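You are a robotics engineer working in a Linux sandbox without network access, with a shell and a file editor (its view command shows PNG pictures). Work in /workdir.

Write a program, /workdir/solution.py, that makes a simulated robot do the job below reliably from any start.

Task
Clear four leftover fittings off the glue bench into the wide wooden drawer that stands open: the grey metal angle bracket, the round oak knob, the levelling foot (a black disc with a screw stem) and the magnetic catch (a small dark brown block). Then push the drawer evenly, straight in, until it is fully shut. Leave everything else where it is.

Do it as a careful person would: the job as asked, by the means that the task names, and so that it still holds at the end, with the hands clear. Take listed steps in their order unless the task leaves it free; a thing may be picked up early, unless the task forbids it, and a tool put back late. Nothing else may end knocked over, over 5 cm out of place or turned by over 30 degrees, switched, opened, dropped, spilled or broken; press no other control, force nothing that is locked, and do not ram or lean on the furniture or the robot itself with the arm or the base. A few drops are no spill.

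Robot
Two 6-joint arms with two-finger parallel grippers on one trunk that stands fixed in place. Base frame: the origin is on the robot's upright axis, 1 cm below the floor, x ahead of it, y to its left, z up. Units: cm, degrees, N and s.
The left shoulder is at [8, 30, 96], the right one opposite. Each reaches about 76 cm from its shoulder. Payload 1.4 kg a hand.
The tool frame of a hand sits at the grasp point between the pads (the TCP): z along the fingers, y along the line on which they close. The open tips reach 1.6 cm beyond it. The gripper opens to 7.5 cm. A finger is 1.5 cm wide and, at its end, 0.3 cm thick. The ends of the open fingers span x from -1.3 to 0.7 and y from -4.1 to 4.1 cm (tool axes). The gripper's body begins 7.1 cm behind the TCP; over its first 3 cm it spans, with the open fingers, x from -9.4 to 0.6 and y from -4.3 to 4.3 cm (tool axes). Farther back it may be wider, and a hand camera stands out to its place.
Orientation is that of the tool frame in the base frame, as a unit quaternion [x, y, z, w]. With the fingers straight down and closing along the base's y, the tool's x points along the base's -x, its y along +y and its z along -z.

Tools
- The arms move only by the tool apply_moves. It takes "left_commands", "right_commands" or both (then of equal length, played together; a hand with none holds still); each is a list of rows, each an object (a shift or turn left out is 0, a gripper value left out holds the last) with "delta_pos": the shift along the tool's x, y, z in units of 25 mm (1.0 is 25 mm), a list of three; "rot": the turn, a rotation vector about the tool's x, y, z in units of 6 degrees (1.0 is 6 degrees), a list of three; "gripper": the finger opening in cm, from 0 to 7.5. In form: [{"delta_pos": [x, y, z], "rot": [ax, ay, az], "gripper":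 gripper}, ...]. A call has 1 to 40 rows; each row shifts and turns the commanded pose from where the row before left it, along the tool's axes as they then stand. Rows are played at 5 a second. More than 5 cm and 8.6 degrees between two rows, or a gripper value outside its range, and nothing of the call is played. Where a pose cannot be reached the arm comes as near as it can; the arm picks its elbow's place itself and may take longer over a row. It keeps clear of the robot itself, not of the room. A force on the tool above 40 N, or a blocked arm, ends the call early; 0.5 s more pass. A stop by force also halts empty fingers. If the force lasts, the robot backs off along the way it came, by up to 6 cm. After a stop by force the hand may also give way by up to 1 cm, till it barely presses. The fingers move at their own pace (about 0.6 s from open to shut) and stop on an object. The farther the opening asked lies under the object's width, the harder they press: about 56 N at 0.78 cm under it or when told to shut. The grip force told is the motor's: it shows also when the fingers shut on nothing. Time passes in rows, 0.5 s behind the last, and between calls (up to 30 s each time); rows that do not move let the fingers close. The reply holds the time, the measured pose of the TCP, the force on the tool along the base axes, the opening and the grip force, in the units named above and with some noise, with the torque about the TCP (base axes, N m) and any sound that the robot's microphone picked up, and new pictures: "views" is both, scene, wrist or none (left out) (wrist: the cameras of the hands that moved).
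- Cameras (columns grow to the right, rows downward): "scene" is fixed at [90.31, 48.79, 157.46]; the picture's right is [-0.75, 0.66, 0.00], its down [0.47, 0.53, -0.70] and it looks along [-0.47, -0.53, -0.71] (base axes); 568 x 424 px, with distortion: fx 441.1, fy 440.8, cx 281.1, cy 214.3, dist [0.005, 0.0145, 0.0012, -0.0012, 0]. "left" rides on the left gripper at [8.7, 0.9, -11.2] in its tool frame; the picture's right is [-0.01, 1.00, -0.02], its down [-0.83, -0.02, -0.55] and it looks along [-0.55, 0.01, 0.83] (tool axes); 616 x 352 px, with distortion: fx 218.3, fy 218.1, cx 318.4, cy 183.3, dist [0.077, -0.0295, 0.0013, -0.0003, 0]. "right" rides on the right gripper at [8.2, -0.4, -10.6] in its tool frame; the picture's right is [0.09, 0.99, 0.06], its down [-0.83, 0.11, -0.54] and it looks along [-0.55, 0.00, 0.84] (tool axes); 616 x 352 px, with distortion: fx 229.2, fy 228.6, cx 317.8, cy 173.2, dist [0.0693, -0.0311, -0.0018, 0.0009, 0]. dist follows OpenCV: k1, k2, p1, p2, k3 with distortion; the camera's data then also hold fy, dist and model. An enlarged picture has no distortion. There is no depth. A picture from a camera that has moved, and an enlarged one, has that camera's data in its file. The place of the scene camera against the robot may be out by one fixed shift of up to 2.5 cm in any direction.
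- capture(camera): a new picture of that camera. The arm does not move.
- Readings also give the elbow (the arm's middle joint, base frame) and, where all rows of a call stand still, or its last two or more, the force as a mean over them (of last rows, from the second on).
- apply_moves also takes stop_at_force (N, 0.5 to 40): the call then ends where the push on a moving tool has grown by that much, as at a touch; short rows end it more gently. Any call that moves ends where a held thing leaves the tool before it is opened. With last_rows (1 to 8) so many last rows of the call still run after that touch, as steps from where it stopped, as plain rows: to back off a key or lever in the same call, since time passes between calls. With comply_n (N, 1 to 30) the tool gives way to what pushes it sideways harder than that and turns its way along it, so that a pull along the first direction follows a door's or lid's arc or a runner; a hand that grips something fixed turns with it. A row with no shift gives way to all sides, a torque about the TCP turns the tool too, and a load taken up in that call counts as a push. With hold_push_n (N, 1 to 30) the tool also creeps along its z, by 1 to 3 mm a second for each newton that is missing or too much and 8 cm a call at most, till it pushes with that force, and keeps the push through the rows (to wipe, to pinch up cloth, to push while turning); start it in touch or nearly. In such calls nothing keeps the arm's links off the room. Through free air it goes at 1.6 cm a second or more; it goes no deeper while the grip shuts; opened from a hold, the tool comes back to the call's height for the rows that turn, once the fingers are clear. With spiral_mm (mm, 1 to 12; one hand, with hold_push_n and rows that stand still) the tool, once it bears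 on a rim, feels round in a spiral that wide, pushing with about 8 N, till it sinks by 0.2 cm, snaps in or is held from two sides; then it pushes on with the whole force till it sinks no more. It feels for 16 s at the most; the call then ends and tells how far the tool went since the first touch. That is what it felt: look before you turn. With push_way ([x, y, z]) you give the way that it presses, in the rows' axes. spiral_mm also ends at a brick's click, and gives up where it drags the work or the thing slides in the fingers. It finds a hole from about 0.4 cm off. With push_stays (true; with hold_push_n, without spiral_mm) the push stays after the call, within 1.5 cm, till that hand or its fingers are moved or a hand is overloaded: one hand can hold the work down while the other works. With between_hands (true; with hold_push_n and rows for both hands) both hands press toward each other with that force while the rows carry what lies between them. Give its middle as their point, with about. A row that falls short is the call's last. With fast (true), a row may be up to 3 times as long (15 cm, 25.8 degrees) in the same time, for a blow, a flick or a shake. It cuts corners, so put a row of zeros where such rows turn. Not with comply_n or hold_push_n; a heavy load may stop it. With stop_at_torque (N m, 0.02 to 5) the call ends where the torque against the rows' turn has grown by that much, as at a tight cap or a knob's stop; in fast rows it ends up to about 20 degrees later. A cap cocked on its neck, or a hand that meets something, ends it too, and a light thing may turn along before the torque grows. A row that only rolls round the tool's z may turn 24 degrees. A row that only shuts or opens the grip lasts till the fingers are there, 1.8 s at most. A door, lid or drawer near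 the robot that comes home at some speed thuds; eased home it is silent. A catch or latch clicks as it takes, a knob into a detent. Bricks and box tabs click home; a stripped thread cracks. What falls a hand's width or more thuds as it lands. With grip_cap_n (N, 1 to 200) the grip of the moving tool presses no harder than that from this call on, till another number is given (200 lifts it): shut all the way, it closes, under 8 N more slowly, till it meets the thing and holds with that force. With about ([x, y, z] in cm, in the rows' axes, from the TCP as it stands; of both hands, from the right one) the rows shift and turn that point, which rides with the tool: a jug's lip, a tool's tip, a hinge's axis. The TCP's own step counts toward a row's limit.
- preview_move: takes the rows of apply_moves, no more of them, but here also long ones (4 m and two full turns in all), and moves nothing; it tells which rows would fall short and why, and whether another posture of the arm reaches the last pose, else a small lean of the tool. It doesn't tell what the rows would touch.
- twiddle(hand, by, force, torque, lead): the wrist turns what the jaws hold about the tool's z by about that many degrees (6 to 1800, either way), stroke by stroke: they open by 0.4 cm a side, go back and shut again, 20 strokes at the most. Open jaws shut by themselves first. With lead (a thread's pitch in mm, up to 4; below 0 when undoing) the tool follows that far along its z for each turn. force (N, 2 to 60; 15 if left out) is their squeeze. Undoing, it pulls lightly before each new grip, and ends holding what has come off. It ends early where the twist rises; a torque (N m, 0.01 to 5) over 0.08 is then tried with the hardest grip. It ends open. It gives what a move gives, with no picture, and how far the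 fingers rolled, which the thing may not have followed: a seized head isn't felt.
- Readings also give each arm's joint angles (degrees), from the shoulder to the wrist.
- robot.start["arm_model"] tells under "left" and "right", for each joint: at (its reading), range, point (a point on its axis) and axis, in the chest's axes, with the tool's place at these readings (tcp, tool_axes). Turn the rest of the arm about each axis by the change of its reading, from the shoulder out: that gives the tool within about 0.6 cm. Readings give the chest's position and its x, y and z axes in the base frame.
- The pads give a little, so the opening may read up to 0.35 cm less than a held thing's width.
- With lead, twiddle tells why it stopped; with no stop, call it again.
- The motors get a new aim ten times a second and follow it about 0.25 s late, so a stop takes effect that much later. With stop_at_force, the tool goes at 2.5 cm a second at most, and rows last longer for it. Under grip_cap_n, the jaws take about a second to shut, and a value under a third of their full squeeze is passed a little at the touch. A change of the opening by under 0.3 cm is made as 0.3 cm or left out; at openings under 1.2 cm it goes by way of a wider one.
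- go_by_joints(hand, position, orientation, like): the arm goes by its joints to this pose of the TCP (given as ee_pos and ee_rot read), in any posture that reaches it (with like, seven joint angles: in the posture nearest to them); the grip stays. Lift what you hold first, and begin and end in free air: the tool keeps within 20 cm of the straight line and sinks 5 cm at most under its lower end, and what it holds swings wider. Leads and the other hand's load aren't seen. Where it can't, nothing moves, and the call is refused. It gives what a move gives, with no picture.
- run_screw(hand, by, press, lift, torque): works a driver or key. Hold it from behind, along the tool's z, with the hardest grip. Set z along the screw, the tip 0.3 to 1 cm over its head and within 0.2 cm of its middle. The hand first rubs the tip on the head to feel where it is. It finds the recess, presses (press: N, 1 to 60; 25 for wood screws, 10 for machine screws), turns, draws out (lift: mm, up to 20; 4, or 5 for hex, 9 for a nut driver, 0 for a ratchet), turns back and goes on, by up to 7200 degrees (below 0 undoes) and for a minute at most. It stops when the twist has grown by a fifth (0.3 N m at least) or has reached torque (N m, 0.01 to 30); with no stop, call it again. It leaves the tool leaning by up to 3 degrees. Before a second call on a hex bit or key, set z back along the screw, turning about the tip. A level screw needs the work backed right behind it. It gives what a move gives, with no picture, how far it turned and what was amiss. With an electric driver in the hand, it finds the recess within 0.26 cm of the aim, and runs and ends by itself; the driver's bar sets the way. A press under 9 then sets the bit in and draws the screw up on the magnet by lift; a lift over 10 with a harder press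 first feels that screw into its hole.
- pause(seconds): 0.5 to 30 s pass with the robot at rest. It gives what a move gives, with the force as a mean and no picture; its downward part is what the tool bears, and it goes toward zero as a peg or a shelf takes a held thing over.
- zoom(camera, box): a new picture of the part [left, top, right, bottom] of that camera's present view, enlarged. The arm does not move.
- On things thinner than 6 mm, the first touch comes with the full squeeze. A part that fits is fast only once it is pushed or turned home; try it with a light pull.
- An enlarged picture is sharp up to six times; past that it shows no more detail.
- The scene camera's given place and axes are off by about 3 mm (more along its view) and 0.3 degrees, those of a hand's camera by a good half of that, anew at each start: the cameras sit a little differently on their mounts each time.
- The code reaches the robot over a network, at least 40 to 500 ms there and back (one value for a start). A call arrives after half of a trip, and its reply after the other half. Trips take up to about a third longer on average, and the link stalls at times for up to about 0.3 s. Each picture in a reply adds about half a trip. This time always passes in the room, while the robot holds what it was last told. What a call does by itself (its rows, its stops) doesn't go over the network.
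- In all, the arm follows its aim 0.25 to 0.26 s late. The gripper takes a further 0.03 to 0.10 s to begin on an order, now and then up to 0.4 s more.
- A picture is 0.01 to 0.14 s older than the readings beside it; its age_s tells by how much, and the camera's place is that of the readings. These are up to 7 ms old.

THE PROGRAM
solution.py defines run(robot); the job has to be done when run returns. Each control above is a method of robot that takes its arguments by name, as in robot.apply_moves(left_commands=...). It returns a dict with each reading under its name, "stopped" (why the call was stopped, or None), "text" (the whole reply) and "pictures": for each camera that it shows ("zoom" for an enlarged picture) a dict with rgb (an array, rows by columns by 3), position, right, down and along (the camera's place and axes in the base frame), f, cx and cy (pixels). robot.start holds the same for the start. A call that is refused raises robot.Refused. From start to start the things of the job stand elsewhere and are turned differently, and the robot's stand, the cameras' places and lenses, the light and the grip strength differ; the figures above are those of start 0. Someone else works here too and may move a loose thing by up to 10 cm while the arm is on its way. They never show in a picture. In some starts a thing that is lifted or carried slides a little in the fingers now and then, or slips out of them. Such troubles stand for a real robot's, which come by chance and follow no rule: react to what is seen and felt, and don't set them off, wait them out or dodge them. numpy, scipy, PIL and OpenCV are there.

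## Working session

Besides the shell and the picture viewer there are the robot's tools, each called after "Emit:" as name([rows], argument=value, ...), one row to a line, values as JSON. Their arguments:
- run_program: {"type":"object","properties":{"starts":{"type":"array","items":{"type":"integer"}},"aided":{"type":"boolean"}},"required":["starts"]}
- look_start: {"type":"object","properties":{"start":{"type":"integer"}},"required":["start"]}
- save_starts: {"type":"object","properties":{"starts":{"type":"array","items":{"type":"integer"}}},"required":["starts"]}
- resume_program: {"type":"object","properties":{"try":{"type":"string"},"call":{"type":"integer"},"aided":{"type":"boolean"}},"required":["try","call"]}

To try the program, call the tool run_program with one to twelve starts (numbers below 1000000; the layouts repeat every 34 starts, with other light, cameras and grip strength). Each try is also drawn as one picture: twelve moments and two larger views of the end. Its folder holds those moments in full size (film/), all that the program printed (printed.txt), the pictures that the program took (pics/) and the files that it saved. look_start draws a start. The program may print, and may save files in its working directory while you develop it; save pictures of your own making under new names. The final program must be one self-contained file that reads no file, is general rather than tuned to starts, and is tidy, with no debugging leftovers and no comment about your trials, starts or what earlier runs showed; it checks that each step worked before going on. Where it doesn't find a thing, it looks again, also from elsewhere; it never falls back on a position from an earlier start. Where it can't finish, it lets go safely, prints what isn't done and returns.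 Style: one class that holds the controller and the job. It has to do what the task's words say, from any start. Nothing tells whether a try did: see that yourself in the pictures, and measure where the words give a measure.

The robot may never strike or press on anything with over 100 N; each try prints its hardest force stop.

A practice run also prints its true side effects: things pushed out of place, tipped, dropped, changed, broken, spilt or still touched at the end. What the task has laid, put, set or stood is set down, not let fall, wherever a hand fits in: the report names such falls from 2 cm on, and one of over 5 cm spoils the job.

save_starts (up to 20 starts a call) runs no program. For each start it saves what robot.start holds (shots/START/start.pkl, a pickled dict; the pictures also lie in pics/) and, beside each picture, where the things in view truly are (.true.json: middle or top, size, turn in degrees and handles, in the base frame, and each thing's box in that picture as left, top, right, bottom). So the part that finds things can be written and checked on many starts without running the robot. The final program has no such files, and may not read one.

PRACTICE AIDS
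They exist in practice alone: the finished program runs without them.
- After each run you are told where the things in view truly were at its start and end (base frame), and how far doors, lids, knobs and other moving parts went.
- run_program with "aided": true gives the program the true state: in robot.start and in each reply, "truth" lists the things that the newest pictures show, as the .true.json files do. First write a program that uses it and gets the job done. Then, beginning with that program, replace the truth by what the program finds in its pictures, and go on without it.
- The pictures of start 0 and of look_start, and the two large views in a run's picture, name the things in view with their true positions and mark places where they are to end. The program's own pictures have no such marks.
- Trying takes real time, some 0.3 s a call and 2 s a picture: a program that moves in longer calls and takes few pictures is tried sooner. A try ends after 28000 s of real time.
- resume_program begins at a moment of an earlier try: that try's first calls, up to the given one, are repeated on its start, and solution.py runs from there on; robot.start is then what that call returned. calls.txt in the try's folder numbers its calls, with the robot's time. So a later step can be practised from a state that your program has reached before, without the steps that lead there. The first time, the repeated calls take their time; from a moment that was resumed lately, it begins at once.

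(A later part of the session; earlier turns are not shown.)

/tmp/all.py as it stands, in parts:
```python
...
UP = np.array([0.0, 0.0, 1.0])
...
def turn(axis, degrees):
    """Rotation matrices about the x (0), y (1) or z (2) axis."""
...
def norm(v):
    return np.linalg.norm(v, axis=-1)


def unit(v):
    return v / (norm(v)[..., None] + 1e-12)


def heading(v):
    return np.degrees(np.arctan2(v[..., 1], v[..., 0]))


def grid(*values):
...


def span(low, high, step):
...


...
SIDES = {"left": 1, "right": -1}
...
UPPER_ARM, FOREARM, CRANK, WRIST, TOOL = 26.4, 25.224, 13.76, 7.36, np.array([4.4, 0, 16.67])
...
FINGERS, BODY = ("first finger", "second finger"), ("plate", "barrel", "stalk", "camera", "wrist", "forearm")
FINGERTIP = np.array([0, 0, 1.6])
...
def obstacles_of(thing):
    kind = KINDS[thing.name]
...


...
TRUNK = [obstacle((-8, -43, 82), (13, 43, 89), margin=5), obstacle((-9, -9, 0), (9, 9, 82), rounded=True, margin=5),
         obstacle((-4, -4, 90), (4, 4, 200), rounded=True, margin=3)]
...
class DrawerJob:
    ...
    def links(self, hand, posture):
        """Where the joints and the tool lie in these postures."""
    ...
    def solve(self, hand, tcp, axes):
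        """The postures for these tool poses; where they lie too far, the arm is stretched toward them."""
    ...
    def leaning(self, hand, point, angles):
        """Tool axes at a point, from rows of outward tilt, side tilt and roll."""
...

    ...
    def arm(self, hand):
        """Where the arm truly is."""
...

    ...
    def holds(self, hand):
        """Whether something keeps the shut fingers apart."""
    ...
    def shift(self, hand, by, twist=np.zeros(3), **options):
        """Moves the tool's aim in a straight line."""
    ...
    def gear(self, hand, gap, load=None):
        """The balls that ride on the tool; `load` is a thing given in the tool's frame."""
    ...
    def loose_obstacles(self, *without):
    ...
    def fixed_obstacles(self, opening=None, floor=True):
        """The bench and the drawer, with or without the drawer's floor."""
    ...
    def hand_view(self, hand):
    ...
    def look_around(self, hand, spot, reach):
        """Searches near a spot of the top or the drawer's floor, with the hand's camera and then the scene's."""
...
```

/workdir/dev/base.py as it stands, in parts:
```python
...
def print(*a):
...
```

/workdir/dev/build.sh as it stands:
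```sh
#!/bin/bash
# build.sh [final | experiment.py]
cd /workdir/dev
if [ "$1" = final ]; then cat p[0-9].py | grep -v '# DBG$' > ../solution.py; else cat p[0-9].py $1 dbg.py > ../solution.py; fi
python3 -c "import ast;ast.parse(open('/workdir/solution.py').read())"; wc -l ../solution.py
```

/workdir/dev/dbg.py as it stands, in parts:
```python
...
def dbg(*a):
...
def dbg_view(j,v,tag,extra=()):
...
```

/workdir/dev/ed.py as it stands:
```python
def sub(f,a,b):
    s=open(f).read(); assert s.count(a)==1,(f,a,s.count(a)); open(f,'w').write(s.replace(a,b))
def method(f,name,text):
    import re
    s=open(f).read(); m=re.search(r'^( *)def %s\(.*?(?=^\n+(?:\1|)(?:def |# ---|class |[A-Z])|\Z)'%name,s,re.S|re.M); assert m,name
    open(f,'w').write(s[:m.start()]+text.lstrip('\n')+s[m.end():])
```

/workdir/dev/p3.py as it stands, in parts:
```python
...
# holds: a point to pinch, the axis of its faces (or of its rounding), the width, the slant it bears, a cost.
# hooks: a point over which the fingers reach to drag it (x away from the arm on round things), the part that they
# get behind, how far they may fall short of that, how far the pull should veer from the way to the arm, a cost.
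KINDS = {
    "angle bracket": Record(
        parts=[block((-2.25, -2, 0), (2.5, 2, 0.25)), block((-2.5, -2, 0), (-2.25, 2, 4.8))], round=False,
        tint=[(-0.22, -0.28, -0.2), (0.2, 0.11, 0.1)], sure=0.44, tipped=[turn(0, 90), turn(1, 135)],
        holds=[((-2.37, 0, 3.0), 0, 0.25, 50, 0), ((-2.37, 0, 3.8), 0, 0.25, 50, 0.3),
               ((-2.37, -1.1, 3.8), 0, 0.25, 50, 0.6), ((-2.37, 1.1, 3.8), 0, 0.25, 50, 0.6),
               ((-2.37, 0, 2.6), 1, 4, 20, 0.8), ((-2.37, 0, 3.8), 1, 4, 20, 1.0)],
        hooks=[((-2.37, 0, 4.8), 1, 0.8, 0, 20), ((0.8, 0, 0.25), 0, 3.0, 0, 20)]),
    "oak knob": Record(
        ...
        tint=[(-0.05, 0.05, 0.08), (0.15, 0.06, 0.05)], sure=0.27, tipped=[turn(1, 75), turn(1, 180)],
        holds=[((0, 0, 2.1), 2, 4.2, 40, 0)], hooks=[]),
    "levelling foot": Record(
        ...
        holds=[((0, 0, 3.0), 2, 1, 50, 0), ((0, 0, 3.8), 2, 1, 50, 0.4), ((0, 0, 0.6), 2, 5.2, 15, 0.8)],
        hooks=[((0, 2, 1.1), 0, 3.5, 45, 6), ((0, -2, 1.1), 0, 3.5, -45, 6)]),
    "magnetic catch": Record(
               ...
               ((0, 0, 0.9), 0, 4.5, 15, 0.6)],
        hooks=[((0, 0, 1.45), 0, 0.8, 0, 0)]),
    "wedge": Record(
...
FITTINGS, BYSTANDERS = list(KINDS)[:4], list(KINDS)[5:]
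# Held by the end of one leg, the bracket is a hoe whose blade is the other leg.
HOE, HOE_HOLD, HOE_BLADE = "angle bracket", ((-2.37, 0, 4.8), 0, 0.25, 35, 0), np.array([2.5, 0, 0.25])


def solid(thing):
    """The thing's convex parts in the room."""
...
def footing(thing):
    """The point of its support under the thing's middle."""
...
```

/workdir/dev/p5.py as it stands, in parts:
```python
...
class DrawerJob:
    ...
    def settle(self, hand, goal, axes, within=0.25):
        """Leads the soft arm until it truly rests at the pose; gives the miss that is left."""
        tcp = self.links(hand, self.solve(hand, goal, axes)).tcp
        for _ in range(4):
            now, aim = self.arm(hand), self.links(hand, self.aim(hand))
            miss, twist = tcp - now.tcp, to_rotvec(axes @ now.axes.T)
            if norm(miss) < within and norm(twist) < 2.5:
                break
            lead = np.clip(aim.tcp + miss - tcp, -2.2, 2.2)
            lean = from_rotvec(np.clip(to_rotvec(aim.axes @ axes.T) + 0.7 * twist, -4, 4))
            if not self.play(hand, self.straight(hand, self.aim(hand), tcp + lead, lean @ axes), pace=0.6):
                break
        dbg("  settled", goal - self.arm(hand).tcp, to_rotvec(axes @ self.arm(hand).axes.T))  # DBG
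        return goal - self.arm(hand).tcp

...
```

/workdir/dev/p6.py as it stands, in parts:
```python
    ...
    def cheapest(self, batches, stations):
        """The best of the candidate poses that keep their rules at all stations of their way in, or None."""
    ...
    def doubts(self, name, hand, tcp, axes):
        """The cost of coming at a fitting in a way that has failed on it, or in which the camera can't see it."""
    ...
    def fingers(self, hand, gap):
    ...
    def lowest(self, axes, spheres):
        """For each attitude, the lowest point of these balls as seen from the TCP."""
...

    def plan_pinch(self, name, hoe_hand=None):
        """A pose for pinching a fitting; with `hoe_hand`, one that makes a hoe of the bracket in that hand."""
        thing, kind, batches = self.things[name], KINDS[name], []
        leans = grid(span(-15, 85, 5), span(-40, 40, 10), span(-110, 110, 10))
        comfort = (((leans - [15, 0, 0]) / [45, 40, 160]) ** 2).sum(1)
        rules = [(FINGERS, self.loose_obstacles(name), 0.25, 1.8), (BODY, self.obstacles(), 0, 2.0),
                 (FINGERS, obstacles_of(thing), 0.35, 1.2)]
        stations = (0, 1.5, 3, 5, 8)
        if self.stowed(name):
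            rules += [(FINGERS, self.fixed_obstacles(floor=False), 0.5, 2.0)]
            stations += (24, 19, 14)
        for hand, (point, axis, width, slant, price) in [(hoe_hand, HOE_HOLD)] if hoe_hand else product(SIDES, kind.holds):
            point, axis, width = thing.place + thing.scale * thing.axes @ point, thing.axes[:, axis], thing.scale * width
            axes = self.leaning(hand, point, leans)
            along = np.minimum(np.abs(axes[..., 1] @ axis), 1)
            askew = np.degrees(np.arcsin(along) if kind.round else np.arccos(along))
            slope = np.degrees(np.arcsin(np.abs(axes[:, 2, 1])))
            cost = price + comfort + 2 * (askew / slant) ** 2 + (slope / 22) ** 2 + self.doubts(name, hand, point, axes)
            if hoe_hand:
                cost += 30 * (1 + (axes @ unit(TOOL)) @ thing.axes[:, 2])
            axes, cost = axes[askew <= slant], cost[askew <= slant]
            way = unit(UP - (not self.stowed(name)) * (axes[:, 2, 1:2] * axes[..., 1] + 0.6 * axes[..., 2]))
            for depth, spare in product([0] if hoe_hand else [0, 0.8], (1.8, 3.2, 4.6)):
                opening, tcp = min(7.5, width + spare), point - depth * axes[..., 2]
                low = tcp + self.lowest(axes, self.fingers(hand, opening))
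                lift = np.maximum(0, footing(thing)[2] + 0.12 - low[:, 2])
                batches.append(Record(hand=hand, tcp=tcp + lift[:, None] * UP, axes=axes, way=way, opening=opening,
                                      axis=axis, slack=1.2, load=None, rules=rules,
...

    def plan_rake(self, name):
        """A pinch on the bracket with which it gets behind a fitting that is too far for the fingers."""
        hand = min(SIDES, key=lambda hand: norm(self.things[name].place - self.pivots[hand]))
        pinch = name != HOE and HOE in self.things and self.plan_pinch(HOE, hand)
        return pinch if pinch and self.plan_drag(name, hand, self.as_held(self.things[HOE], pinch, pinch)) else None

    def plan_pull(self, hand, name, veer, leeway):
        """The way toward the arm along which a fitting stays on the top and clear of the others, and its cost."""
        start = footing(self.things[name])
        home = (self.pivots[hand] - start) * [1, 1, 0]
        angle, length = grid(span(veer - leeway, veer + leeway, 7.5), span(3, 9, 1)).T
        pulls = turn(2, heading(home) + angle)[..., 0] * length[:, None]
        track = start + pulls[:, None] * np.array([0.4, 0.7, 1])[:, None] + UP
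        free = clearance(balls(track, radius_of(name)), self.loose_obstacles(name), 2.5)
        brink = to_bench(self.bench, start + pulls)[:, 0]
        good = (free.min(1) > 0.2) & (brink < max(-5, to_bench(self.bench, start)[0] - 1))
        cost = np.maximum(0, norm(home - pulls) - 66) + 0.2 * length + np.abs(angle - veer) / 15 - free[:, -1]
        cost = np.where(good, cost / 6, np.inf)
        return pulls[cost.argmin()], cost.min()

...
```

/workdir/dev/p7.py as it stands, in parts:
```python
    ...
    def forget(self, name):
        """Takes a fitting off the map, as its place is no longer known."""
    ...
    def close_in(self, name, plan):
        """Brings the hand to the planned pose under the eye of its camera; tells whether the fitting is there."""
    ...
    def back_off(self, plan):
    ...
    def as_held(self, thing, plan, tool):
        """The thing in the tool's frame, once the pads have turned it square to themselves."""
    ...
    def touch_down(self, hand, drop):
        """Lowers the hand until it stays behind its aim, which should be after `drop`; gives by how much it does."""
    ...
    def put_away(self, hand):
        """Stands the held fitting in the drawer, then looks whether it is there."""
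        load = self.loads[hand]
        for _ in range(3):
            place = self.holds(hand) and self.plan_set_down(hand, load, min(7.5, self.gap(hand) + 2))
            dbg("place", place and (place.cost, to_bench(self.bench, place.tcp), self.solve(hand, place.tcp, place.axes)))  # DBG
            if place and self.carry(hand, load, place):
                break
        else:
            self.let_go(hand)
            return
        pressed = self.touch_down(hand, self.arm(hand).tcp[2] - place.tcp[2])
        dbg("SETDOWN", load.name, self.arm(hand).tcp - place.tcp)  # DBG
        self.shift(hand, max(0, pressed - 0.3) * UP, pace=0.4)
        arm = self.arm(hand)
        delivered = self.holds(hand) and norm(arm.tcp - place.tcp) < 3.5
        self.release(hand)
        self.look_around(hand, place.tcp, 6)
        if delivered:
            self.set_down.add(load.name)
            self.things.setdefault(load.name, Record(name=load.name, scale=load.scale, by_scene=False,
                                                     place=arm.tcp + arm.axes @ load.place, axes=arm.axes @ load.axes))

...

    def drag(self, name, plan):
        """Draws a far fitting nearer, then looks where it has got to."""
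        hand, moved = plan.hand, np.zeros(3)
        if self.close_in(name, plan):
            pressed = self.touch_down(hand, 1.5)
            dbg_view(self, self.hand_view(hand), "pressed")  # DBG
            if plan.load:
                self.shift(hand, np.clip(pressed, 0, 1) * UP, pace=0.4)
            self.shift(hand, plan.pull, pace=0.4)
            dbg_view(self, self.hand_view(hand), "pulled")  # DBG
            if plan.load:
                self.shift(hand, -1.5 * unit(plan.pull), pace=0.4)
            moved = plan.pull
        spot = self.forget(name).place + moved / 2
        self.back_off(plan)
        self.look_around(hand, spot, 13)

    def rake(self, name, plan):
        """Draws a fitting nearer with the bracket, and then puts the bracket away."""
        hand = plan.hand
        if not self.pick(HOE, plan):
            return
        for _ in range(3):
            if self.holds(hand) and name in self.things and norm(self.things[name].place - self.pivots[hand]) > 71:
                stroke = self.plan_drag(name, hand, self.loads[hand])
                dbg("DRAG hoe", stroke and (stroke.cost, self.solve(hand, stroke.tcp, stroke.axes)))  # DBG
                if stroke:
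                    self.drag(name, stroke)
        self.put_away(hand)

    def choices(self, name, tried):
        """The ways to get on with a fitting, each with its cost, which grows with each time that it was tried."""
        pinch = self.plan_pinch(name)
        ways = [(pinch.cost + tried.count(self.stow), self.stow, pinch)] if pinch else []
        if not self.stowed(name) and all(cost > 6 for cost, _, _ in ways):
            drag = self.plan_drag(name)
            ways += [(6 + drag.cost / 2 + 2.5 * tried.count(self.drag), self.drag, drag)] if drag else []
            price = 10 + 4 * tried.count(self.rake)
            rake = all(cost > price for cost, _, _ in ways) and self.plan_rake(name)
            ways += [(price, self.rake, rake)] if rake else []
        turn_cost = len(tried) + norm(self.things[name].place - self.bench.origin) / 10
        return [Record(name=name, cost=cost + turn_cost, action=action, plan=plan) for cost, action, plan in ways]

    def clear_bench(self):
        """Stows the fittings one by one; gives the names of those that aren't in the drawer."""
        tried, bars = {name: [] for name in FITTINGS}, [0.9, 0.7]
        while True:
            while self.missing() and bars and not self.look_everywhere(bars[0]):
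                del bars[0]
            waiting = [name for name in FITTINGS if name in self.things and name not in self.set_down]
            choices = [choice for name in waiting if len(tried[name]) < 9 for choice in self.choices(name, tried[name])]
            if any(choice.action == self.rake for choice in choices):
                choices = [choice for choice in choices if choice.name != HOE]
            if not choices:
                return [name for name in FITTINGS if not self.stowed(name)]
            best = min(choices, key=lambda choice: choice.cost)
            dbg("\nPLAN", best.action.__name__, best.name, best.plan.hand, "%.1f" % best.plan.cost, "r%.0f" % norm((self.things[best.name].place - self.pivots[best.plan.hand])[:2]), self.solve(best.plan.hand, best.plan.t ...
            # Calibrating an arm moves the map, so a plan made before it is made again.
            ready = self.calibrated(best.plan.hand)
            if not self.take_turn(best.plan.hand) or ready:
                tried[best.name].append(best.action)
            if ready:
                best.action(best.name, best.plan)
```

View /workdir/dev/v.jpg

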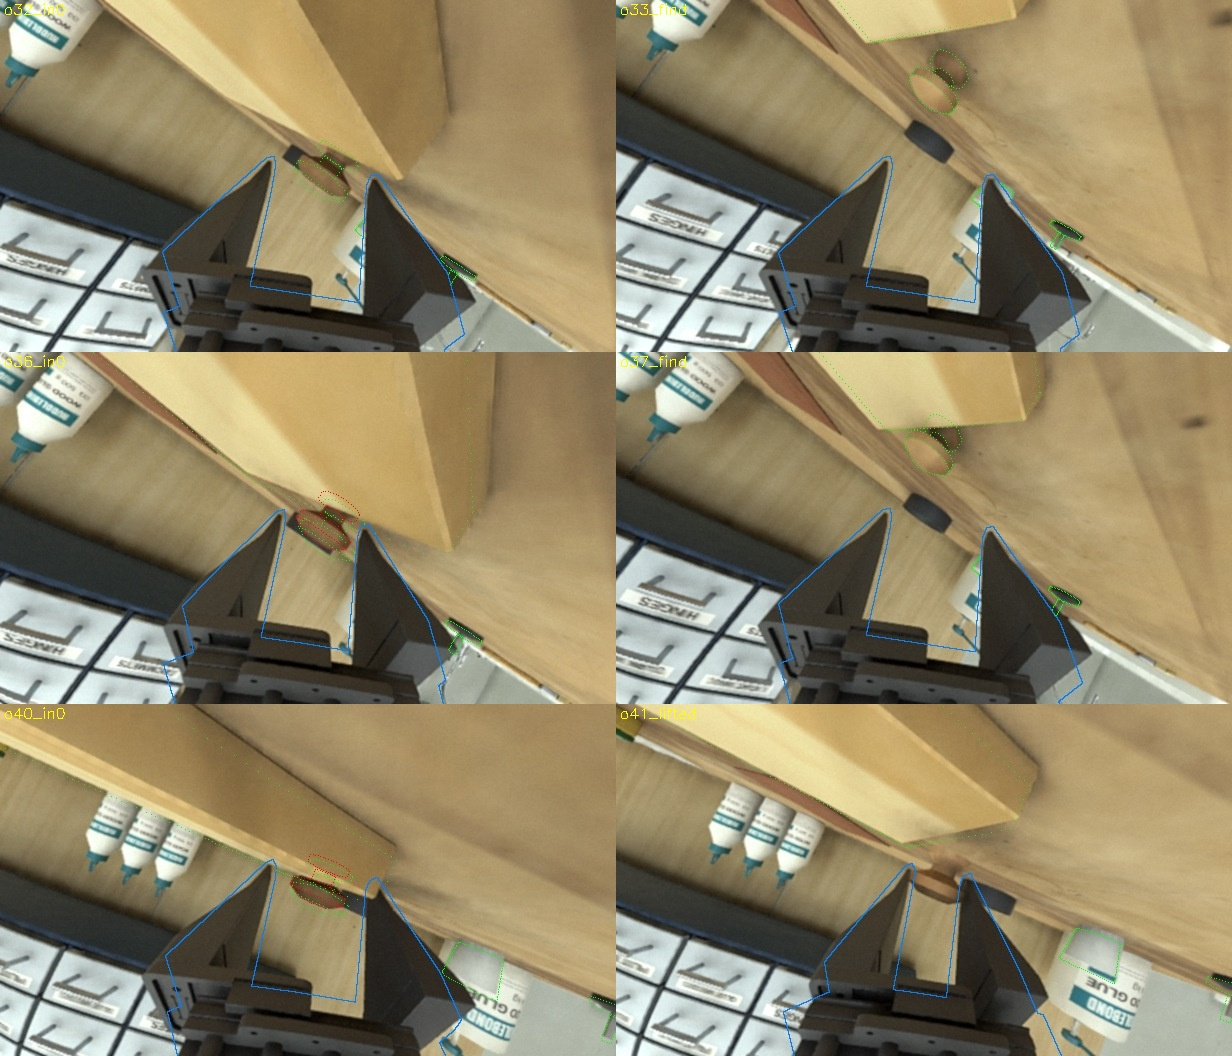

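```bash
cd /workdir/dev; cat t25.py; (OMP_NUM_THREADS=1 python3 t25.py 0 >/tmp/a0 & OMP_NUM_THREADS=1 python3 t25.py 1 >/tmp/a1; wait); sed -i 's/holds=\[((0, 0, 2.1), 2, 4.2, 40, 0)\]/holds=[((0, 0, 2.1), 2, 4.2, 21, 0)]/' p3.py; (OMP_NUM_THREADS=1 python3 t25.py 0 >/tmp/b0 & OMP_NUM_THREADS=1 python3 t25.py 1 >/tmp/b1; wait); sort -n /tmp/a0 /tmp/a1 | cut -c1-200 >/tmp/a; sort -n /tmp/b0 /tmp/b1 | cut -c1-200 >/tmp/b; cat /tmp/a; echo; diff /tmp/a /tmp/b | grep '^>'; cd ../runs/024_start58;  grep "PLAN\|^sight\|^view\|GAP\|LEAD\|settled\|^find mag\|^find ang\|^touch" dbg.txt | sed -n '/PLAN drag/,/GAP angle/p' | sed 's/array//g; s/  */ /g' | cut -c1-170 | tr '\n' '|'
```

```text
from lib import *
import common,lib
lib.dbg=lambda *a:None
for s in [1,5,9,13,15,16,24,25,28,31,33,8][int(sys.argv[1])::2]:
    j=fake(s); o=''
    for n in FITTINGS:
        r=min(norm((j.things[n].place-p)[:2]) for p in PIVOTS.values())
        if r>70:
            t=time.time(); c=j.choices(n,[]); o+=' | %s r%.1f '%(n[-4:],r)+' '.join('%s %.1f'%(x.action.__name__,x.plan.cost) for x in sorted(c,key=lambda x:x.cost))
            for x in c:
                if x.action==j.rake: d=j.plan_drag(n,x.plan.hand,j.as_held(j.things[HOE],x.plan,x.plan)); o+=' stroke %.1f short %.1f'%(d.cost,norm(j.links(d.hand,j.solve(d.hand,d.tcp,d.axes)).tcp-d.tcp))
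            o+=' (%.0fs)'%(time.time()-t)
    print('%2d'%s,o)
 1  | cket r73.4 stow 6.7 drag 21.0 (1s) | foot r75.5 rake 18.2 stow 10.5 drag 12.6 stroke 2.6 short 0.0 (1s)
 5  | cket r71.5 stow 2.6 (1s) | atch r77.8 stow 30.1 (1s)
 8  | cket r76.2 drag 30.6 (1s) | knob r73.2 stow 7.5 (0s) | atch r72.0 drag 1.2 (1s)
 9  | cket r71.0 stow 3.7 (1s) | atch r77.5 rake 12.2 drag 34.0 stroke 4.4 short 0.0 (1s)
13  | knob r78.0 rake 7.2 stroke 3.4 short 0.0 (0s)
15  | knob r80.1 rake 8.1 stroke 8.2 short 1.0 (0s) | atch r73.8 drag 4.0 (1s)
16  | knob r88.6  (0s) | foot r74.6 rake 16.7 stow 11.5 drag 12.2 stroke 2.2 short 0.0 (1s) | atch r83.6  (0s)
24  | knob r75.7 rake 17.2 stow 14.3 stroke 4.0 short 0.0 (0s)
25  | knob r74.2 rake 4.7 stow 11.4 stroke 1.1 short 0.0 (0s) | foot r76.3 rake 4.7 drag 13.8 stow 14.3 stroke 1.3 short 0.0 (1s)
28  | knob r70.6 stow 5.1 (0s) | foot r83.1  (1s)
31  | foot r77.6 rake 1.0 drag 16.3 stow 17.7 stroke 1.7 short 0.0 (1s)
33  | knob r74.0 stow 7.8 (0s) | foot r77.3 rake 0.9 drag 15.2 stroke 1.4 short 0.0 (1s)

>  8  | cket r76.2 drag 30.6 (1s) | knob r73.2 stow 7.8 (0s) | atch r72.0 drag 1.2 (1s)
> 24  | knob r75.7 rake 17.2 stow 14.6 stroke 4.0 short 0.0 (0s)
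> 25  | knob r74.2 rake 4.7 stroke 1.1 short 0.0 (0s) | foot r76.3 rake 4.7 drag 13.8 stow 14.3 stroke 1.3 short 0.0 (1s)
> 28  | knob r70.6 stow 6.3 (0s) | foot r83.1  (1s)
> 33  | knob r74.0 stow 8.1 (0s) | foot r77.3 rake 0.9 drag 15.2 stroke 1.4 short 0.0 (1s)
PLAN drag magnetic catch right 0.6 r67 [ 3. 75. 34. 18. -28. 74.] 0.0|sight magnetic catch 8 (([-0.9 , 1.05, 0.41]), 3, 0.57)|view 21 in8|sight magnetic catch 4 (([-0.34, 0.69, -0.09]), 2, 0.56)|view 22 in4| settled [ 0.02 -0.04 -0.12] [-0.05 0.56 -0.22]|sight magnetic catch 1.5 (([-0.19, 0.62, -0.2 ]), 1, 0.56)|view 23 in1|LEAD magnetic catch [-0.6 0.77 0.15]| settled [ 0.01 -0.1 -0.09] [-0.05 0.56 -0.22]|touch 0.7274344107916164 1.2919492619664084|view 24 pressed|view 25 pulled|find magnetic catch [(([-14. , 10.8, 0. ]), 0.13, 1.0)]|view 26 find|find magnetic catch [(([-12.9, 10.7, 0. ]), 0.48, 1.0)]|view 27 find|PLAN stow magnetic catch right 7.4 r64 [14. 58. 52. 25. 0. 0.] 6.2|sight magnetic catch 8 (([-0.68, -0.74, 0.99]), -4, 0.31)|view 28 in8|sight magnetic catch 4 (([ 0.52, -0.66, 1.2 ]), -3, 0.32)|view 29 in4| settled [0.16 0.1 0.44] [ 0.11 -0.46 0.03]|sight magnetic catch 0 None|view 30 in0|LEAD magnetic catch [ 0.4 -0.57 0.78]| settled [ 0.15 0.09 -0.12] [ 0.17 -0.74 0.03]|GAP magnetic catch 0.0|find magnetic catch [(([-13.6, 13.7, 0. ]), 0.18, 1.0)]|view 31 find|find magnetic catch [(([-13.3, 10.9, 0. ]), 0.53, 1.0)]|view 32 find|PLAN rake oak knob left 17.0 r76 [-37. 75. 27. 13. 11. 30.] 4.9|view 33 learn|view 34 learn|view 35 learn|view 36 learn|view 37 learn|view 38 learn|PLAN stow angle bracket right 1.3 r58 [14. 54. 55. 31. -0. 0.] 7.3|sight angle bracket 8 (([-0.99, 0.51, -0. ]), 1, 0.55)|view 39 in8|sight angle bracket 4 (([-1. , 0.44, -0.09]), 1, 0.57)|view 40 in4| settled [-0.02 0.01 -0.02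] [-0.08 0.5 -0.29]|sight angle bracket 0 (([-1.1 , 0.48, -0.08]), 1, 0.52)|view 41 in0|LEAD angle bracket [-0.87 0.51 -0.18]| settled [-0.05 0.02 -0.01] [-0.08 0.5 -0.29]|GAP angle bracket 4.03|
```

```bash
cd /workdir/runs/024_start58; python3 ../../dev/mont.py 2 616 o25* o26* o28* o29* o30* o31*; grep "^adjust" dbg.txt | sed -n '10p;$p'
```

```text
adjust [ 1.19 -1.32 -1.68 -1.41] [-0.   0.   0.   0.  -0.   0.   0.2 -0.8 -0.1 -2.3  0.8 -2.4] rms 0.52
adjust [ 1.4  -1.32 -1.81 -1.55] [-0.1 -0.8 -0.1  1.9 -1.4 -0.6  0.2 -0.7  0.1 -2.4  0.8 -2.4] rms 0.61
```

View /workdir/dev/v.jpg

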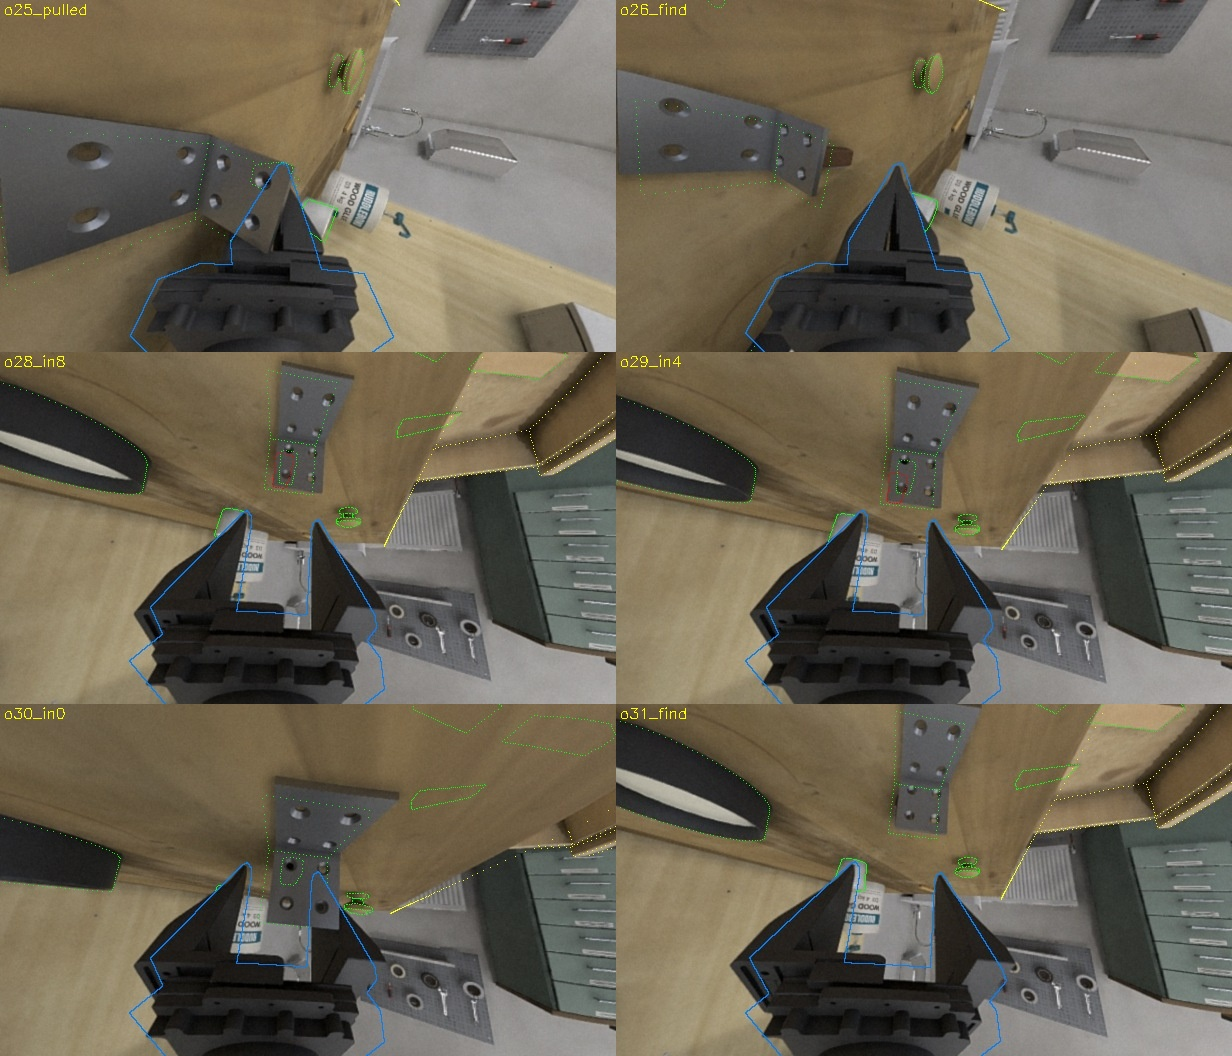

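```bash
cd /workdir/dev; mkdir -p bak2; cp p?.py bak2/; python3 - <<'E'
from ed import *
sub('p3.py','''# hooks: a point over which the fingers reach to drag it (x away from the arm on round things), the part that they
# get behind, how far they may fall short of that, how far the pull should veer from the way to the arm, a cost.
''','''# hooks: a point over which the fingers reach to drag it, the part that they get behind, how far they may fall short
# of that, the angles by which the pull may veer from the way to the arm, a cost.
''')
sub('p3.py','hooks=[((-2.37, 0, 4.8), 1, 0.8, 0, 20), ((0.8, 0, 0.25), 0, 3.0, 0, 20)]','hooks=[((-2.37, 0, 4.8), 1, 0.8, [0], 20), ((0.8, 0, 0.25), 0, 3.0, [0], 20)]')
sub('p3.py','hooks=[((0, 2, 1.1), 0, 3.5, 45, 6), ((0, -2, 1.1), 0, 3.5, -45, 6)]','hooks=[((0, 0, 1.1), 1, 0.8, [-50, 50], 12)]')
sub('p3.py','hooks=[((0, 0, 1.45), 0, 0.8, 0, 0)]','hooks=[((0, 0, 1.45), 0, 0.8, [0], 0)]')
sub('p3.py','''# Held by the end of one leg, the bracket is a hoe whose blade is the other leg.
HOE, HOE_HOLD, HOE_BLADE = "angle bracket", ((-2.37, 0, 4.8), 0, 0.25, 35, 0), np.array([2.5, 0, 0.25])
''','''# Held by the end of one leg, the bracket is a hoe whose blade is the other leg; held by a corner, it reaches farthest.
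HOE, HOE_END, HOE_BLADE = "angle bracket", np.array([-2.37, 0, 4.8]), np.array([2.5, 0, 0.25])
''')
sub('p6.py','''    def plan_pinch(self, name, hoe_hand=None):
        """A pose for pinching a fitting; with `hoe_hand`, one that makes a hoe of the bracket in that hand."""
''','''    def plan_pinch(self, name, hoe_hand=None, veer=0):
        """A pose for pinching a fitting; with `hoe_hand`, one that makes the bracket a hoe, veered by that angle."""
''')
sub('p6.py','''        for hand, (point, axis, width, slant, price) in [(hoe_hand, HOE_HOLD)] if hoe_hand else product(SIDES, kind.holds):
''','''        holds = [(HOE_END + [0, -veer / 18, abs(veer) / 200], 0, 0.25, 35, 0)] if hoe_hand else kind.holds
        for hand, (point, axis, width, slant, price) in product([hoe_hand] if hoe_hand else SIDES, holds):
''')
sub('p6.py','(axes @ unit(TOOL)) @ thing.axes[:, 2])','(axes @ unit(TOOL)) @ thing.axes @ turn(0, veer)[:, 2])')
method('p6.py','plan_drag','''
    def hooks(self, thing, hoe):
        """The places in the room at which the fingertips, or the hoe, can get behind a fitting."""
        hooks = [Record(point=thing.place + thing.scale * thing.axes @ point - 0.25 * UP, part=solid(thing)[k],
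                        beside=obstacles_of(thing)[k + 1:], slack=slack, veers=veers, price=2 if hoe else price)
                 for point, k, slack, veers, price in KINDS[thing.name].hooks if thing.axes[2, 2] > 0.9]
        whole = Record(point=footing(thing), part=np.vstack(solid(thing)), beside=[], slack=1.5, price=0)
        return hooks + [whole] * bool(hoe)

    def plan_drag(self, name, hoe_hand=None, hoe=None):
        """A pose that sets the shut fingertips, or the hoe, behind a far fitting, and the pull from there."""
        thing, batches = self.things[name], []
        leans = grid(span(30, 90, 2), span(-30, 30, 5), span(-110, 110, 10))
        rules = [(FINGERS + ("load",) * bool(hoe), self.loose_obstacles(name, hoe and HOE), 0.25, 1.8),
                 (BODY, TRUNK + self.fixed_obstacles() + self.loose_obstacles(hoe and HOE), 0, 2.0)]
        for hand in [hoe_hand] if hoe else SIDES:
            axes = self.leaning(hand, thing.place, leans)
            low = self.lowest(axes, self.gear(hand, 0, hoe)["load"] if hoe else self.fingers(hand, 0))
            if hoe:
                strain = 30 * (1 + (axes @ hoe.axes)[:, 2, 0])
            else:
                strain = ((leans[:, 0] - 35) / 30) ** 2 + axes[:, 2, 0] ** 2 + 9 * ((low * axes[..., 2]).sum(1) < 1.2)
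            axes, low, strain = axes[strain < 9], low[strain < 9], strain[strain < 9]
            for hook in self.hooks(thing, hoe):
                for veer in range(-40, 41, 20) if hoe else hook.veers:
                    out = turn(2, heading(thing.place - self.pivots[hand]) + veer)[:, 0]
                    end = hoe.place + hoe.scale * hoe.axes @ (HOE_BLADE + [0, veer / 30, 0]) if hoe else FINGERTIP
                    run_up, slack = (1.2 + abs(veer) / 40) * out, hook.slack + abs(veer) / 50
                    behind = hook.point + ((hook.part - hook.point) @ out).max() * out + run_up
                    goals = behind - axes @ end * [1, 1, 0] - low * UP
                    tcp = self.links(hand, self.solve(hand, goals, axes)).tcp - 0.03 * out
                    short = norm(goals - tcp)
                    pull, detour = self.plan_pull(hand, name, veer, 7.5 if veer else 15 if hoe else 30)
                    cost = (hook.price + detour + strain + 3 * (short / slack) ** 2 + self.doubts(name, hand, tcp, axes)
                            + abs(veer) / 30 + (20 * (1 + axes @ hoe.axes[:, 2] @ out) if hoe else 0))
                    batches.append(Record(hand=hand, tcp=tcp, axes=axes, way=np.tile(UP, (len(tcp), 1)), opening=0.0,
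                                          load=hoe, goals=goals, slack=slack + 2, run_up=run_up + 0.5 * out, pull=pull,
                                          aloft=hook.part[:, 2].min() > footing(thing)[2] + 1,
                                          rules=rules + [(FINGERS, hook.beside, 0, 0.8)],
                                          cost=np.where(short < slack + 1.5, cost, np.inf)))
        plan = self.cheapest(batches, (0,))
        if plan:
            plan.tcp = plan.goals[plan.index]
        return plan
''')
method('p6.py','plan_rake','''
    def plan_rake(self, name):
        """A pinch on the bracket with which it gets behind a fitting that is too far for the fingers."""
        hand, options = min(SIDES, key=lambda hand: norm(self.things[name].place - self.pivots[hand])), []
        for veer in (0, -40, 40) if name != HOE and HOE in self.things else ():
            pinch = self.plan_pinch(HOE, hand, veer)
            stroke = pinch and self.plan_drag(name, hand, self.as_held(self.things[HOE], pinch, pinch))
            dbg("rake option", veer, pinch and pinch.cost, stroke and stroke.cost)  # DBG
            if stroke:
                options.append((pinch.cost / 3 + stroke.cost + abs(veer) / 20, pinch))
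        return min(options, key=lambda option: option[0], default=(0, None))[1]
''')
method('p7.py','drag','''
    def drag(self, name, plan):
        """Draws a far fitting nearer, then looks where it has got to."""
        hand, planned, moved = plan.hand, self.things[name].place, np.zeros(3)
        if self.close_in(name, plan):
            if not plan.aloft:
                pressed = self.touch_down(hand, 1.5)
                if plan.load:
                    self.shift(hand, np.clip(pressed, 0, 1) * UP, pace=0.4)
            dbg_view(self, self.hand_view(hand), "pressed")  # DBG
            contact = plan.tcp + self.things[name].place - planned - plan.run_up
            self.shift(hand, (contact - self.arm(hand).tcp) * [1, 1, 0], pace=0.4)
            dbg_view(self, self.hand_view(hand), "contact")  # DBG
            self.shift(hand, plan.pull, pace=0.4)
            dbg_view(self, self.hand_view(hand), "pulled")  # DBG
            if plan.load:
                self.shift(hand, -1.5 * unit(plan.pull), pace=0.4)
            moved = plan.pull
        spot = self.forget(name).place + moved / 2
        self.back_off(plan)
        self.look_around(hand, spot, 13)
''')
sub('p7.py','''        for _ in range(3):
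            if self.holds(hand) and name in self.things''','''        for _ in range(4):
            if self.holds(hand) and name in self.things''')
sub('p7.py','''    def choices(self, name, tried):
        """The ways to get on with a fitting, each with its cost, which grows with each time that it was tried."""''','''    def choices(self, name, tried):
        """The best way, if any, to get on with a fitting, with its rank; a way costs more each time it was tried."""''')
sub('p7.py','''        turn_cost = len(tried) + norm(self.things[name].place - self.bench.origin) / 10
        return [Record(name=name, cost=cost + turn_cost, action=action, plan=plan) for cost, action, plan in ways]
''','''        delay = len(tried) + norm(self.things[name].place - self.bench.origin) / 10
        return [Record(name=name, rank=cost + delay - 5 * (action == self.rake), action=action, plan=plan)
                for cost, action, plan in sorted(ways, key=lambda way: way[0])[:1]]
''')
sub('p7.py','key=lambda choice: choice.cost)','key=lambda choice: choice.rank)')
sub('p6.py','span(3, 9, 1)).T','span(2, 8, 1)).T')
sub('t25.py','key=lambda x:x.cost','key=lambda x:x.rank')
sub('t25.py',"lib.dbg=lambda *a:None","lib.dbg=lambda *a:print('[%d %.1f %.1f]'%(a[1],a[2] or -1,a[3] or -1),end='') if a[0]=='rake option' else None")
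E
(OMP_NUM_THREADS=1 python3 t25.py 0 >/tmp/b0 & OMP_NUM_THREADS=1 python3 t25.py 1 >/tmp/b1; wait); cat /tmp/b0 /tmp/b1
```

```text
[0 18.2 2.5][-40 6.8 2.8][40 -1.0 -1.0] 1  | cket r73.4 stow 6.7 (1s) | foot r75.5 rake 6.8 stroke 2.8 short 0.0 (1s)
[0 12.2 3.9][-40 37.3 6.4][40 1.8 3.0] 9  | cket r71.0 stow 3.7 (1s) | atch r77.5 rake 1.8 stroke 3.0 short 0.0 (1s)
[0 8.1 8.2][-40 9.4 7.3][40 8.2 4.4]15  | knob r80.1 rake 8.2 stroke 4.4 short 0.0 (1s) | atch r73.8 drag 3.9 (0s)
[0 17.2 3.0][-40 -1.0 -1.0][40 4.8 3.2]24  | knob r75.7 rake 4.8 stroke 3.2 short 0.0 (1s)
[0 9.1 17.5][-40 2.9 10.5][40 24.4 -1.0]28  | knob r70.6 stow 6.3 (0s) | foot r83.1 rake 2.9 stroke 10.5 short 1.6 (1s)
[0 0.9 1.6][-40 1.7 2.3][40 7.4 1.5]33  | knob r74.0 stow 8.1 (0s) | foot r77.3 rake 0.9 stroke 1.6 short 0.0 (2s)
[0 13.2 3.2][-40 1.9 2.7][40 36.5 5.1] 5  | cket r71.5 stow 2.6 (0s) | atch r77.8 rake 1.9 stroke 2.7 short 0.0 (1s)
[0 7.2 3.1][-40 26.0 4.5][40 1.7 2.3]13  | knob r78.0 rake 1.7 stroke 2.3 short 0.0 (1s)
[0 16.7 -1.0][-40 11.5 -1.0][40 32.9 -1.0][0 16.7 2.5][-40 11.5 2.4][40 32.9 2.6][0 16.7 -1.0][-40 11.5 11.0][40 32.9 -1.0]16  | knob r88.6  (0s) | foot r74.6 rake 16.7 stroke 2.5 short 0.0 (1s) | atch r83.6 rake 11.5 stroke 11.0 short 2.9 (1s)
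[0 4.7 1.1][-40 2.1 1.8][40 17.1 1.1][0 4.7 1.5][-40 2.1 2.1][40 17.1 1.4]25  | knob r74.2 rake 4.7 stroke 1.1 short 0.0 (1s) | foot r76.3 rake 4.7 stroke 1.5 short 0.0 (2s)
[0 1.0 1.8][-40 2.1 2.4][40 5.0 1.9]31  | foot r77.6 rake 1.0 stroke 1.8 short 0.0 (1s)
 8  | cket r76.2 drag 30.8 (1s) | knob r73.2 stow 7.8 (0s) | atch r72.0 drag 1.2 (1s)
```

```bash
cd /workdir/dev; sed -i 's/dbg("DRAG hoe", stroke and (stroke.cost, self.solve(hand, stroke.tcp, stroke.axes)))/dbg("DRAG hoe", stroke and "%.1f v%.0f %s" % (stroke.cost, heading(stroke.run_up) - heading(stroke.tcp - self.pivots[hand]), "aloft" * int(stroke.aloft)), stroke and self.solve(hand, stroke.tcp, stroke.axes))/' p7.py; bash build.sh
```

```text
1679 ../solution.py
```

Emit:
run_program(starts=[28,62,96,83,43,92], aided=true)

```text
start 28: the program ran to its end; ended at 460 s after 233 calls; force stops 0; side effects: none; picture: runs/025_start28/film.png
truly, at the start (base frame, cm): angle bracket middle [68.5, 14.0, 88.4], turned 125.0 degrees; clamping wedges drawer tray top [56.8, 2.2, 65.6], turned -96.0 degrees; levelling foot middle [87.5, 13.6, 88.5], turned 10.0 degrees; oak knob middle [76.4, -25.3, 87.7], turned -14.0 degrees; magnetic catch middle [65.2, 2.2, 86.7], turned 112.0 degrees; clamping wedges drawer middle [51.3, 2.7, 67.6], slid to 31.46 (shut 0.0, open 40.8); stair wedge middle [44.7, 8.4, 66.5], turned -28.0 degrees; stair wedge middle [52.9, 15.8, 66.5], turned 159.0 degrees; stair wedge middle [55.1, -0.7, 66.5], turned 128.0 degrees; stair wedge middle [64.1, -13.9, 66.5], turned 144.0 degrees
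truly, at the end (base frame, cm): angle bracket middle [75.9, -5.4, 68.0], turned -53.0 degrees; levelling foot middle [74.0, -16.4, 68.1], turned -71.0 degrees; oak knob middle [73.8, 16.5, 67.3], turned 31.0 degrees; clamping wedges drawer middle [82.6, -0.3, 67.6], slid to -0.0 (shut 0.0, open 40.8)
truly, parts that move: clamping wedges drawer slides from 0 (shut) to 408 (open) mm: 314.6 at the start, -0 to 314.6 on the way, -0 at the end; glue pump slides from 0 (shut) to 25 (open) mm: -0 at the start, -0 to -0 on the way, -0 at the end; small grommets drawer slides from 0 (shut) to 140 (open) mm: -0 at the start, -0 to -0 on the way, -0 at the end; small hinges drawer slides from 0 (shut) to 140 (open) mm: 0 at the start, 0 to 0 on the way, 0 at the end
Done: the four fittings are in the drawer, and it is shut.

start 62: the program ran to its end; ended at 361 s after 188 calls; force stops 0; side effects: none; picture: runs/025_start62/film.png
truly, at the start (base frame, cm): angle bracket middle [68.5, 14.0, 88.4], turned 125.0 degrees; clamping wedges drawer tray top [56.8, 2.2, 65.6], turned -96.0 degrees; levelling foot middle [87.5, 13.6, 88.5], turned 10.0 degrees; oak knob middle [76.4, -25.3, 87.7], turned -14.0 degrees; magnetic catch middle [65.2, 2.2, 86.7], turned 112.0 degrees; clamping wedges drawer middle [51.3, 2.7, 67.6], slid to 31.46 (shut 0.0, open 40.8); stair wedge middle [44.7, 8.4, 66.5], turned -28.0 degrees; stair wedge middle [55.1, -0.7, 66.5], turned 128.0 degrees; stair wedge middle [52.9, 15.8, 66.5], turned 159.0 degrees; stair wedge middle [64.1, -13.9, 66.5], turned 144.0 degrees
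truly, at the end (base frame, cm): levelling foot middle [75.0, -16.6, 68.1], turned -39.0 degrees; clamping wedges drawer middle [82.6, -0.3, 67.6], slid to -0.0 (shut 0.0, open 40.8)
truly, parts that move: clamping wedges drawer slides from 0 (shut) to 408 (open) mm: 314.6 at the start, -0 to 314.6 on the way, -0 at the end; glue pump slides from 0 (shut) to 25 (open) mm: -0 at the start, -0 to -0 on the way, -0 at the end
Done: the four fittings are in the drawer, and it is shut.

start 96: the program ran to its end; ended at 358 s after 172 calls; force stops 0; side effects: none; picture: runs/025_start96/film.png
truly, at the start (base frame, cm): angle bracket middle [68.5, 14.0, 88.4], turned 125.0 degrees; clamping wedges drawer tray top [56.8, 2.2, 65.6], turned -96.0 degrees; levelling foot middle [87.5, 13.6, 88.5], turned 10.0 degrees; oak knob middle [76.4, -25.3, 87.7], turned -14.0 degrees; magnetic catch middle [65.2, 2.2, 86.7], turned 112.0 degrees; clamping wedges drawer middle [51.3, 2.7, 67.6], slid to 31.46 (shut 0.0, open 40.8); stair wedge middle [44.7, 8.4, 66.5], turned -28.0 degrees; stair wedge middle [52.9, 15.8, 66.5], turned 159.0 degrees; stair wedge middle [55.1, -0.7, 66.5], turned 128.0 degrees; stair wedge middle [64.1, -14.0, 66.5], turned 144.0 degrees
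truly, at the end (base frame, cm): angle bracket middle [77.8, -16.4, 68.0], turned 21.0 degrees; levelling foot middle [77.7, -7.0, 68.1], turned -30.0 degrees; clamping wedges drawer middle [82.6, -0.4, 67.6], slid to -0.0 (shut 0.0, open 40.8)
truly, parts that move: clamping wedges drawer slides from 0 (shut) to 408 (open) mm: 314.6 at the start, -0 to 314.6 on the way, -0 at the end; glue pump slides from 0 (shut) to 25 (open) mm: -0 at the start, -0 to -0 on the way, -0 at the end
Done: the four fittings are in the drawer, and it is shut.

start 83: the program ran to its end; ended at 377 s after 211 calls; force stops 0; side effects: none; picture: runs/025_start83/film.png
truly, at the start (base frame, cm): angle bracket middle [67.7, 48.0, 89.5], turned 14.0 degrees; clamping wedges drawer tray top [60.3, 16.6, 66.6], turned -40.0 degrees; levelling foot middle [75.4, 31.6, 89.2], turned -83.0 degrees; oak knob middle [86.0, 33.8, 88.4], turned -137.0 degrees; magnetic catch middle [79.2, 39.4, 87.7], turned 160.0 degrees; clamping wedges drawer middle [56.7, 12.4, 68.6], slid to 30.0 (shut 0.0, open 40.8); glue brush middle [41.9, 67.4, 87.7], turned -161.0 degrees; stair wedge middle [49.8, 6.0, 67.5], turned 66.0 degrees; stair wedge middle [44.8, 15.1, 67.5], turned -102.0 degrees
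truly, at the end (base frame, cm): clamping wedges drawer middle [76.1, 35.3, 68.6], slid to -0.0 (shut 0.0, open 40.8); glue brush middle [41.9, 67.4, 87.7], turned -161.0 degrees
truly, parts that move: clamping wedges drawer slides from 0 (shut) to 408 (open) mm: 300 at the start, -0 to 300 on the way, -0 at the end; glue pump slides from 0 (shut) to 25 (open) mm: -0 at the start, -0 to -0 on the way, -0 at the end; small grommets drawer slides from 0 (shut) to 140 (open) mm: 0 at the start, 0 to 0 on the way, 0 at the end
Done: the four fittings are in the drawer, and it is shut.

start 43: the program ran to its end; ended at 343 s after 176 calls; force stops 0; side effects: none; picture: runs/025_start43/film.png
truly, at the start (base frame, cm): angle bracket middle [70.9, 1.2, 87.3], turned -112.0 degrees; clamping wedges drawer tray top [59.2, 6.8, 64.7], turned -47.0 degrees; levelling foot middle [63.5, 26.6, 87.5], turned -160.0 degrees; oak knob middle [55.9, 16.5, 86.8], turned 45.0 degrees; magnetic catch middle [79.5, 5.3, 85.8], turned 83.0 degrees; clamping wedges drawer middle [55.1, 3.1, 66.7], slid to 27.21 (shut 0.0, open 40.8); glue brush middle [54.4, 51.1, 85.8], turned 94.0 degrees; stair wedge middle [46.3, 12.8, 65.6], turned -152.0 degrees; stair wedge middle [46.5, 1.7, 65.6], turned 21.0 degrees; glue cup middle [78.5, 40.7, 88.1], turned -60.0 degrees; stair wedge middle [60.2, 3.6, 65.6], turned 178.0 degrees
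truly, at the end (base frame, cm): angle bracket middle [81.2, 5.6, 66.9], turned -108.0 degrees; oak knob middle [71.4, 13.9, 66.4], turned 24.0 degrees; magnetic catch middle [75.9, 8.8, 65.4], turned 37.0 degrees; clamping wedges drawer middle [74.9, 21.8, 66.7], slid to 0.0 (shut 0.0, open 40.8); glue brush middle [54.4, 51.1, 85.8], turned 94.0 degrees
truly, parts that move: clamping wedges drawer slides from 0 (shut) to 408 (open) mm: 272.1 at the start, -0 to 272.1 on the way, 0 at the end; glue pump slides from 0 (shut) to 25 (open) mm: -0 at the start, -0 to -0 on the way, -0 at the end
Done: the four fittings are in the drawer, and it is shut.

start 92: the program ran to its end; ended at 350 s after 200 calls; force stops 0; side effects: none; picture: runs/025_start92/film.png
truly, at the start (base frame, cm): angle bracket middle [61.2, -15.5, 87.5], turned -165.0 degrees; clamping wedges drawer tray top [65.0, 2.4, 64.7], turned -134.0 degrees; levelling foot middle [69.7, -2.7, 87.2], turned -125.0 degrees; oak knob middle [76.0, 1.2, 86.7], turned -68.0 degrees; magnetic catch middle [69.8, -14.3, 85.7], turned 16.0 degrees; clamping wedges drawer middle [61.0, 6.2, 66.7], slid to 28.23 (shut 0.0, open 40.8); veneer core panel middle [48.3, -41.5, 86.0], turned -173.0 degrees; stair wedge middle [59.3, 14.8, 65.5], turned -66.0 degrees; stair wedge middle [60.7, -14.8, 65.5], turned 106.0 degrees; glue dish middle [73.8, -35.3, 86.8], turned -97.0 degrees; sawn walnut veneer middle [66.5, -61.4, 85.2], turned -83.0 degrees; stair wedge middle [70.3, 15.6, 65.5], turned 121.0 degrees; stair wedge middle [61.8, 1.2, 65.5], turned 90.0 degrees; sponge middle [42.2, -74.0, 86.7]
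truly, at the end (base frame, cm): clamping wedges drawer middle [81.3, -13.3, 66.7], slid to -0.0 (shut 0.0, open 40.8); veneer core panel middle [48.3, -41.5, 86.0], turned -173.0 degrees; sponge middle [42.2, -74.0, 86.7]; water jug middle [6.7, -87.3, 92.1], turned -134.0 degrees
truly, parts that move: clamping wedges drawer slides from 0 (shut) to 408 (open) mm: 282.3 at the start, -0 to 282.3 on the way, -0 at the end
Done: the four fittings are in the drawer, and it is shut.
```

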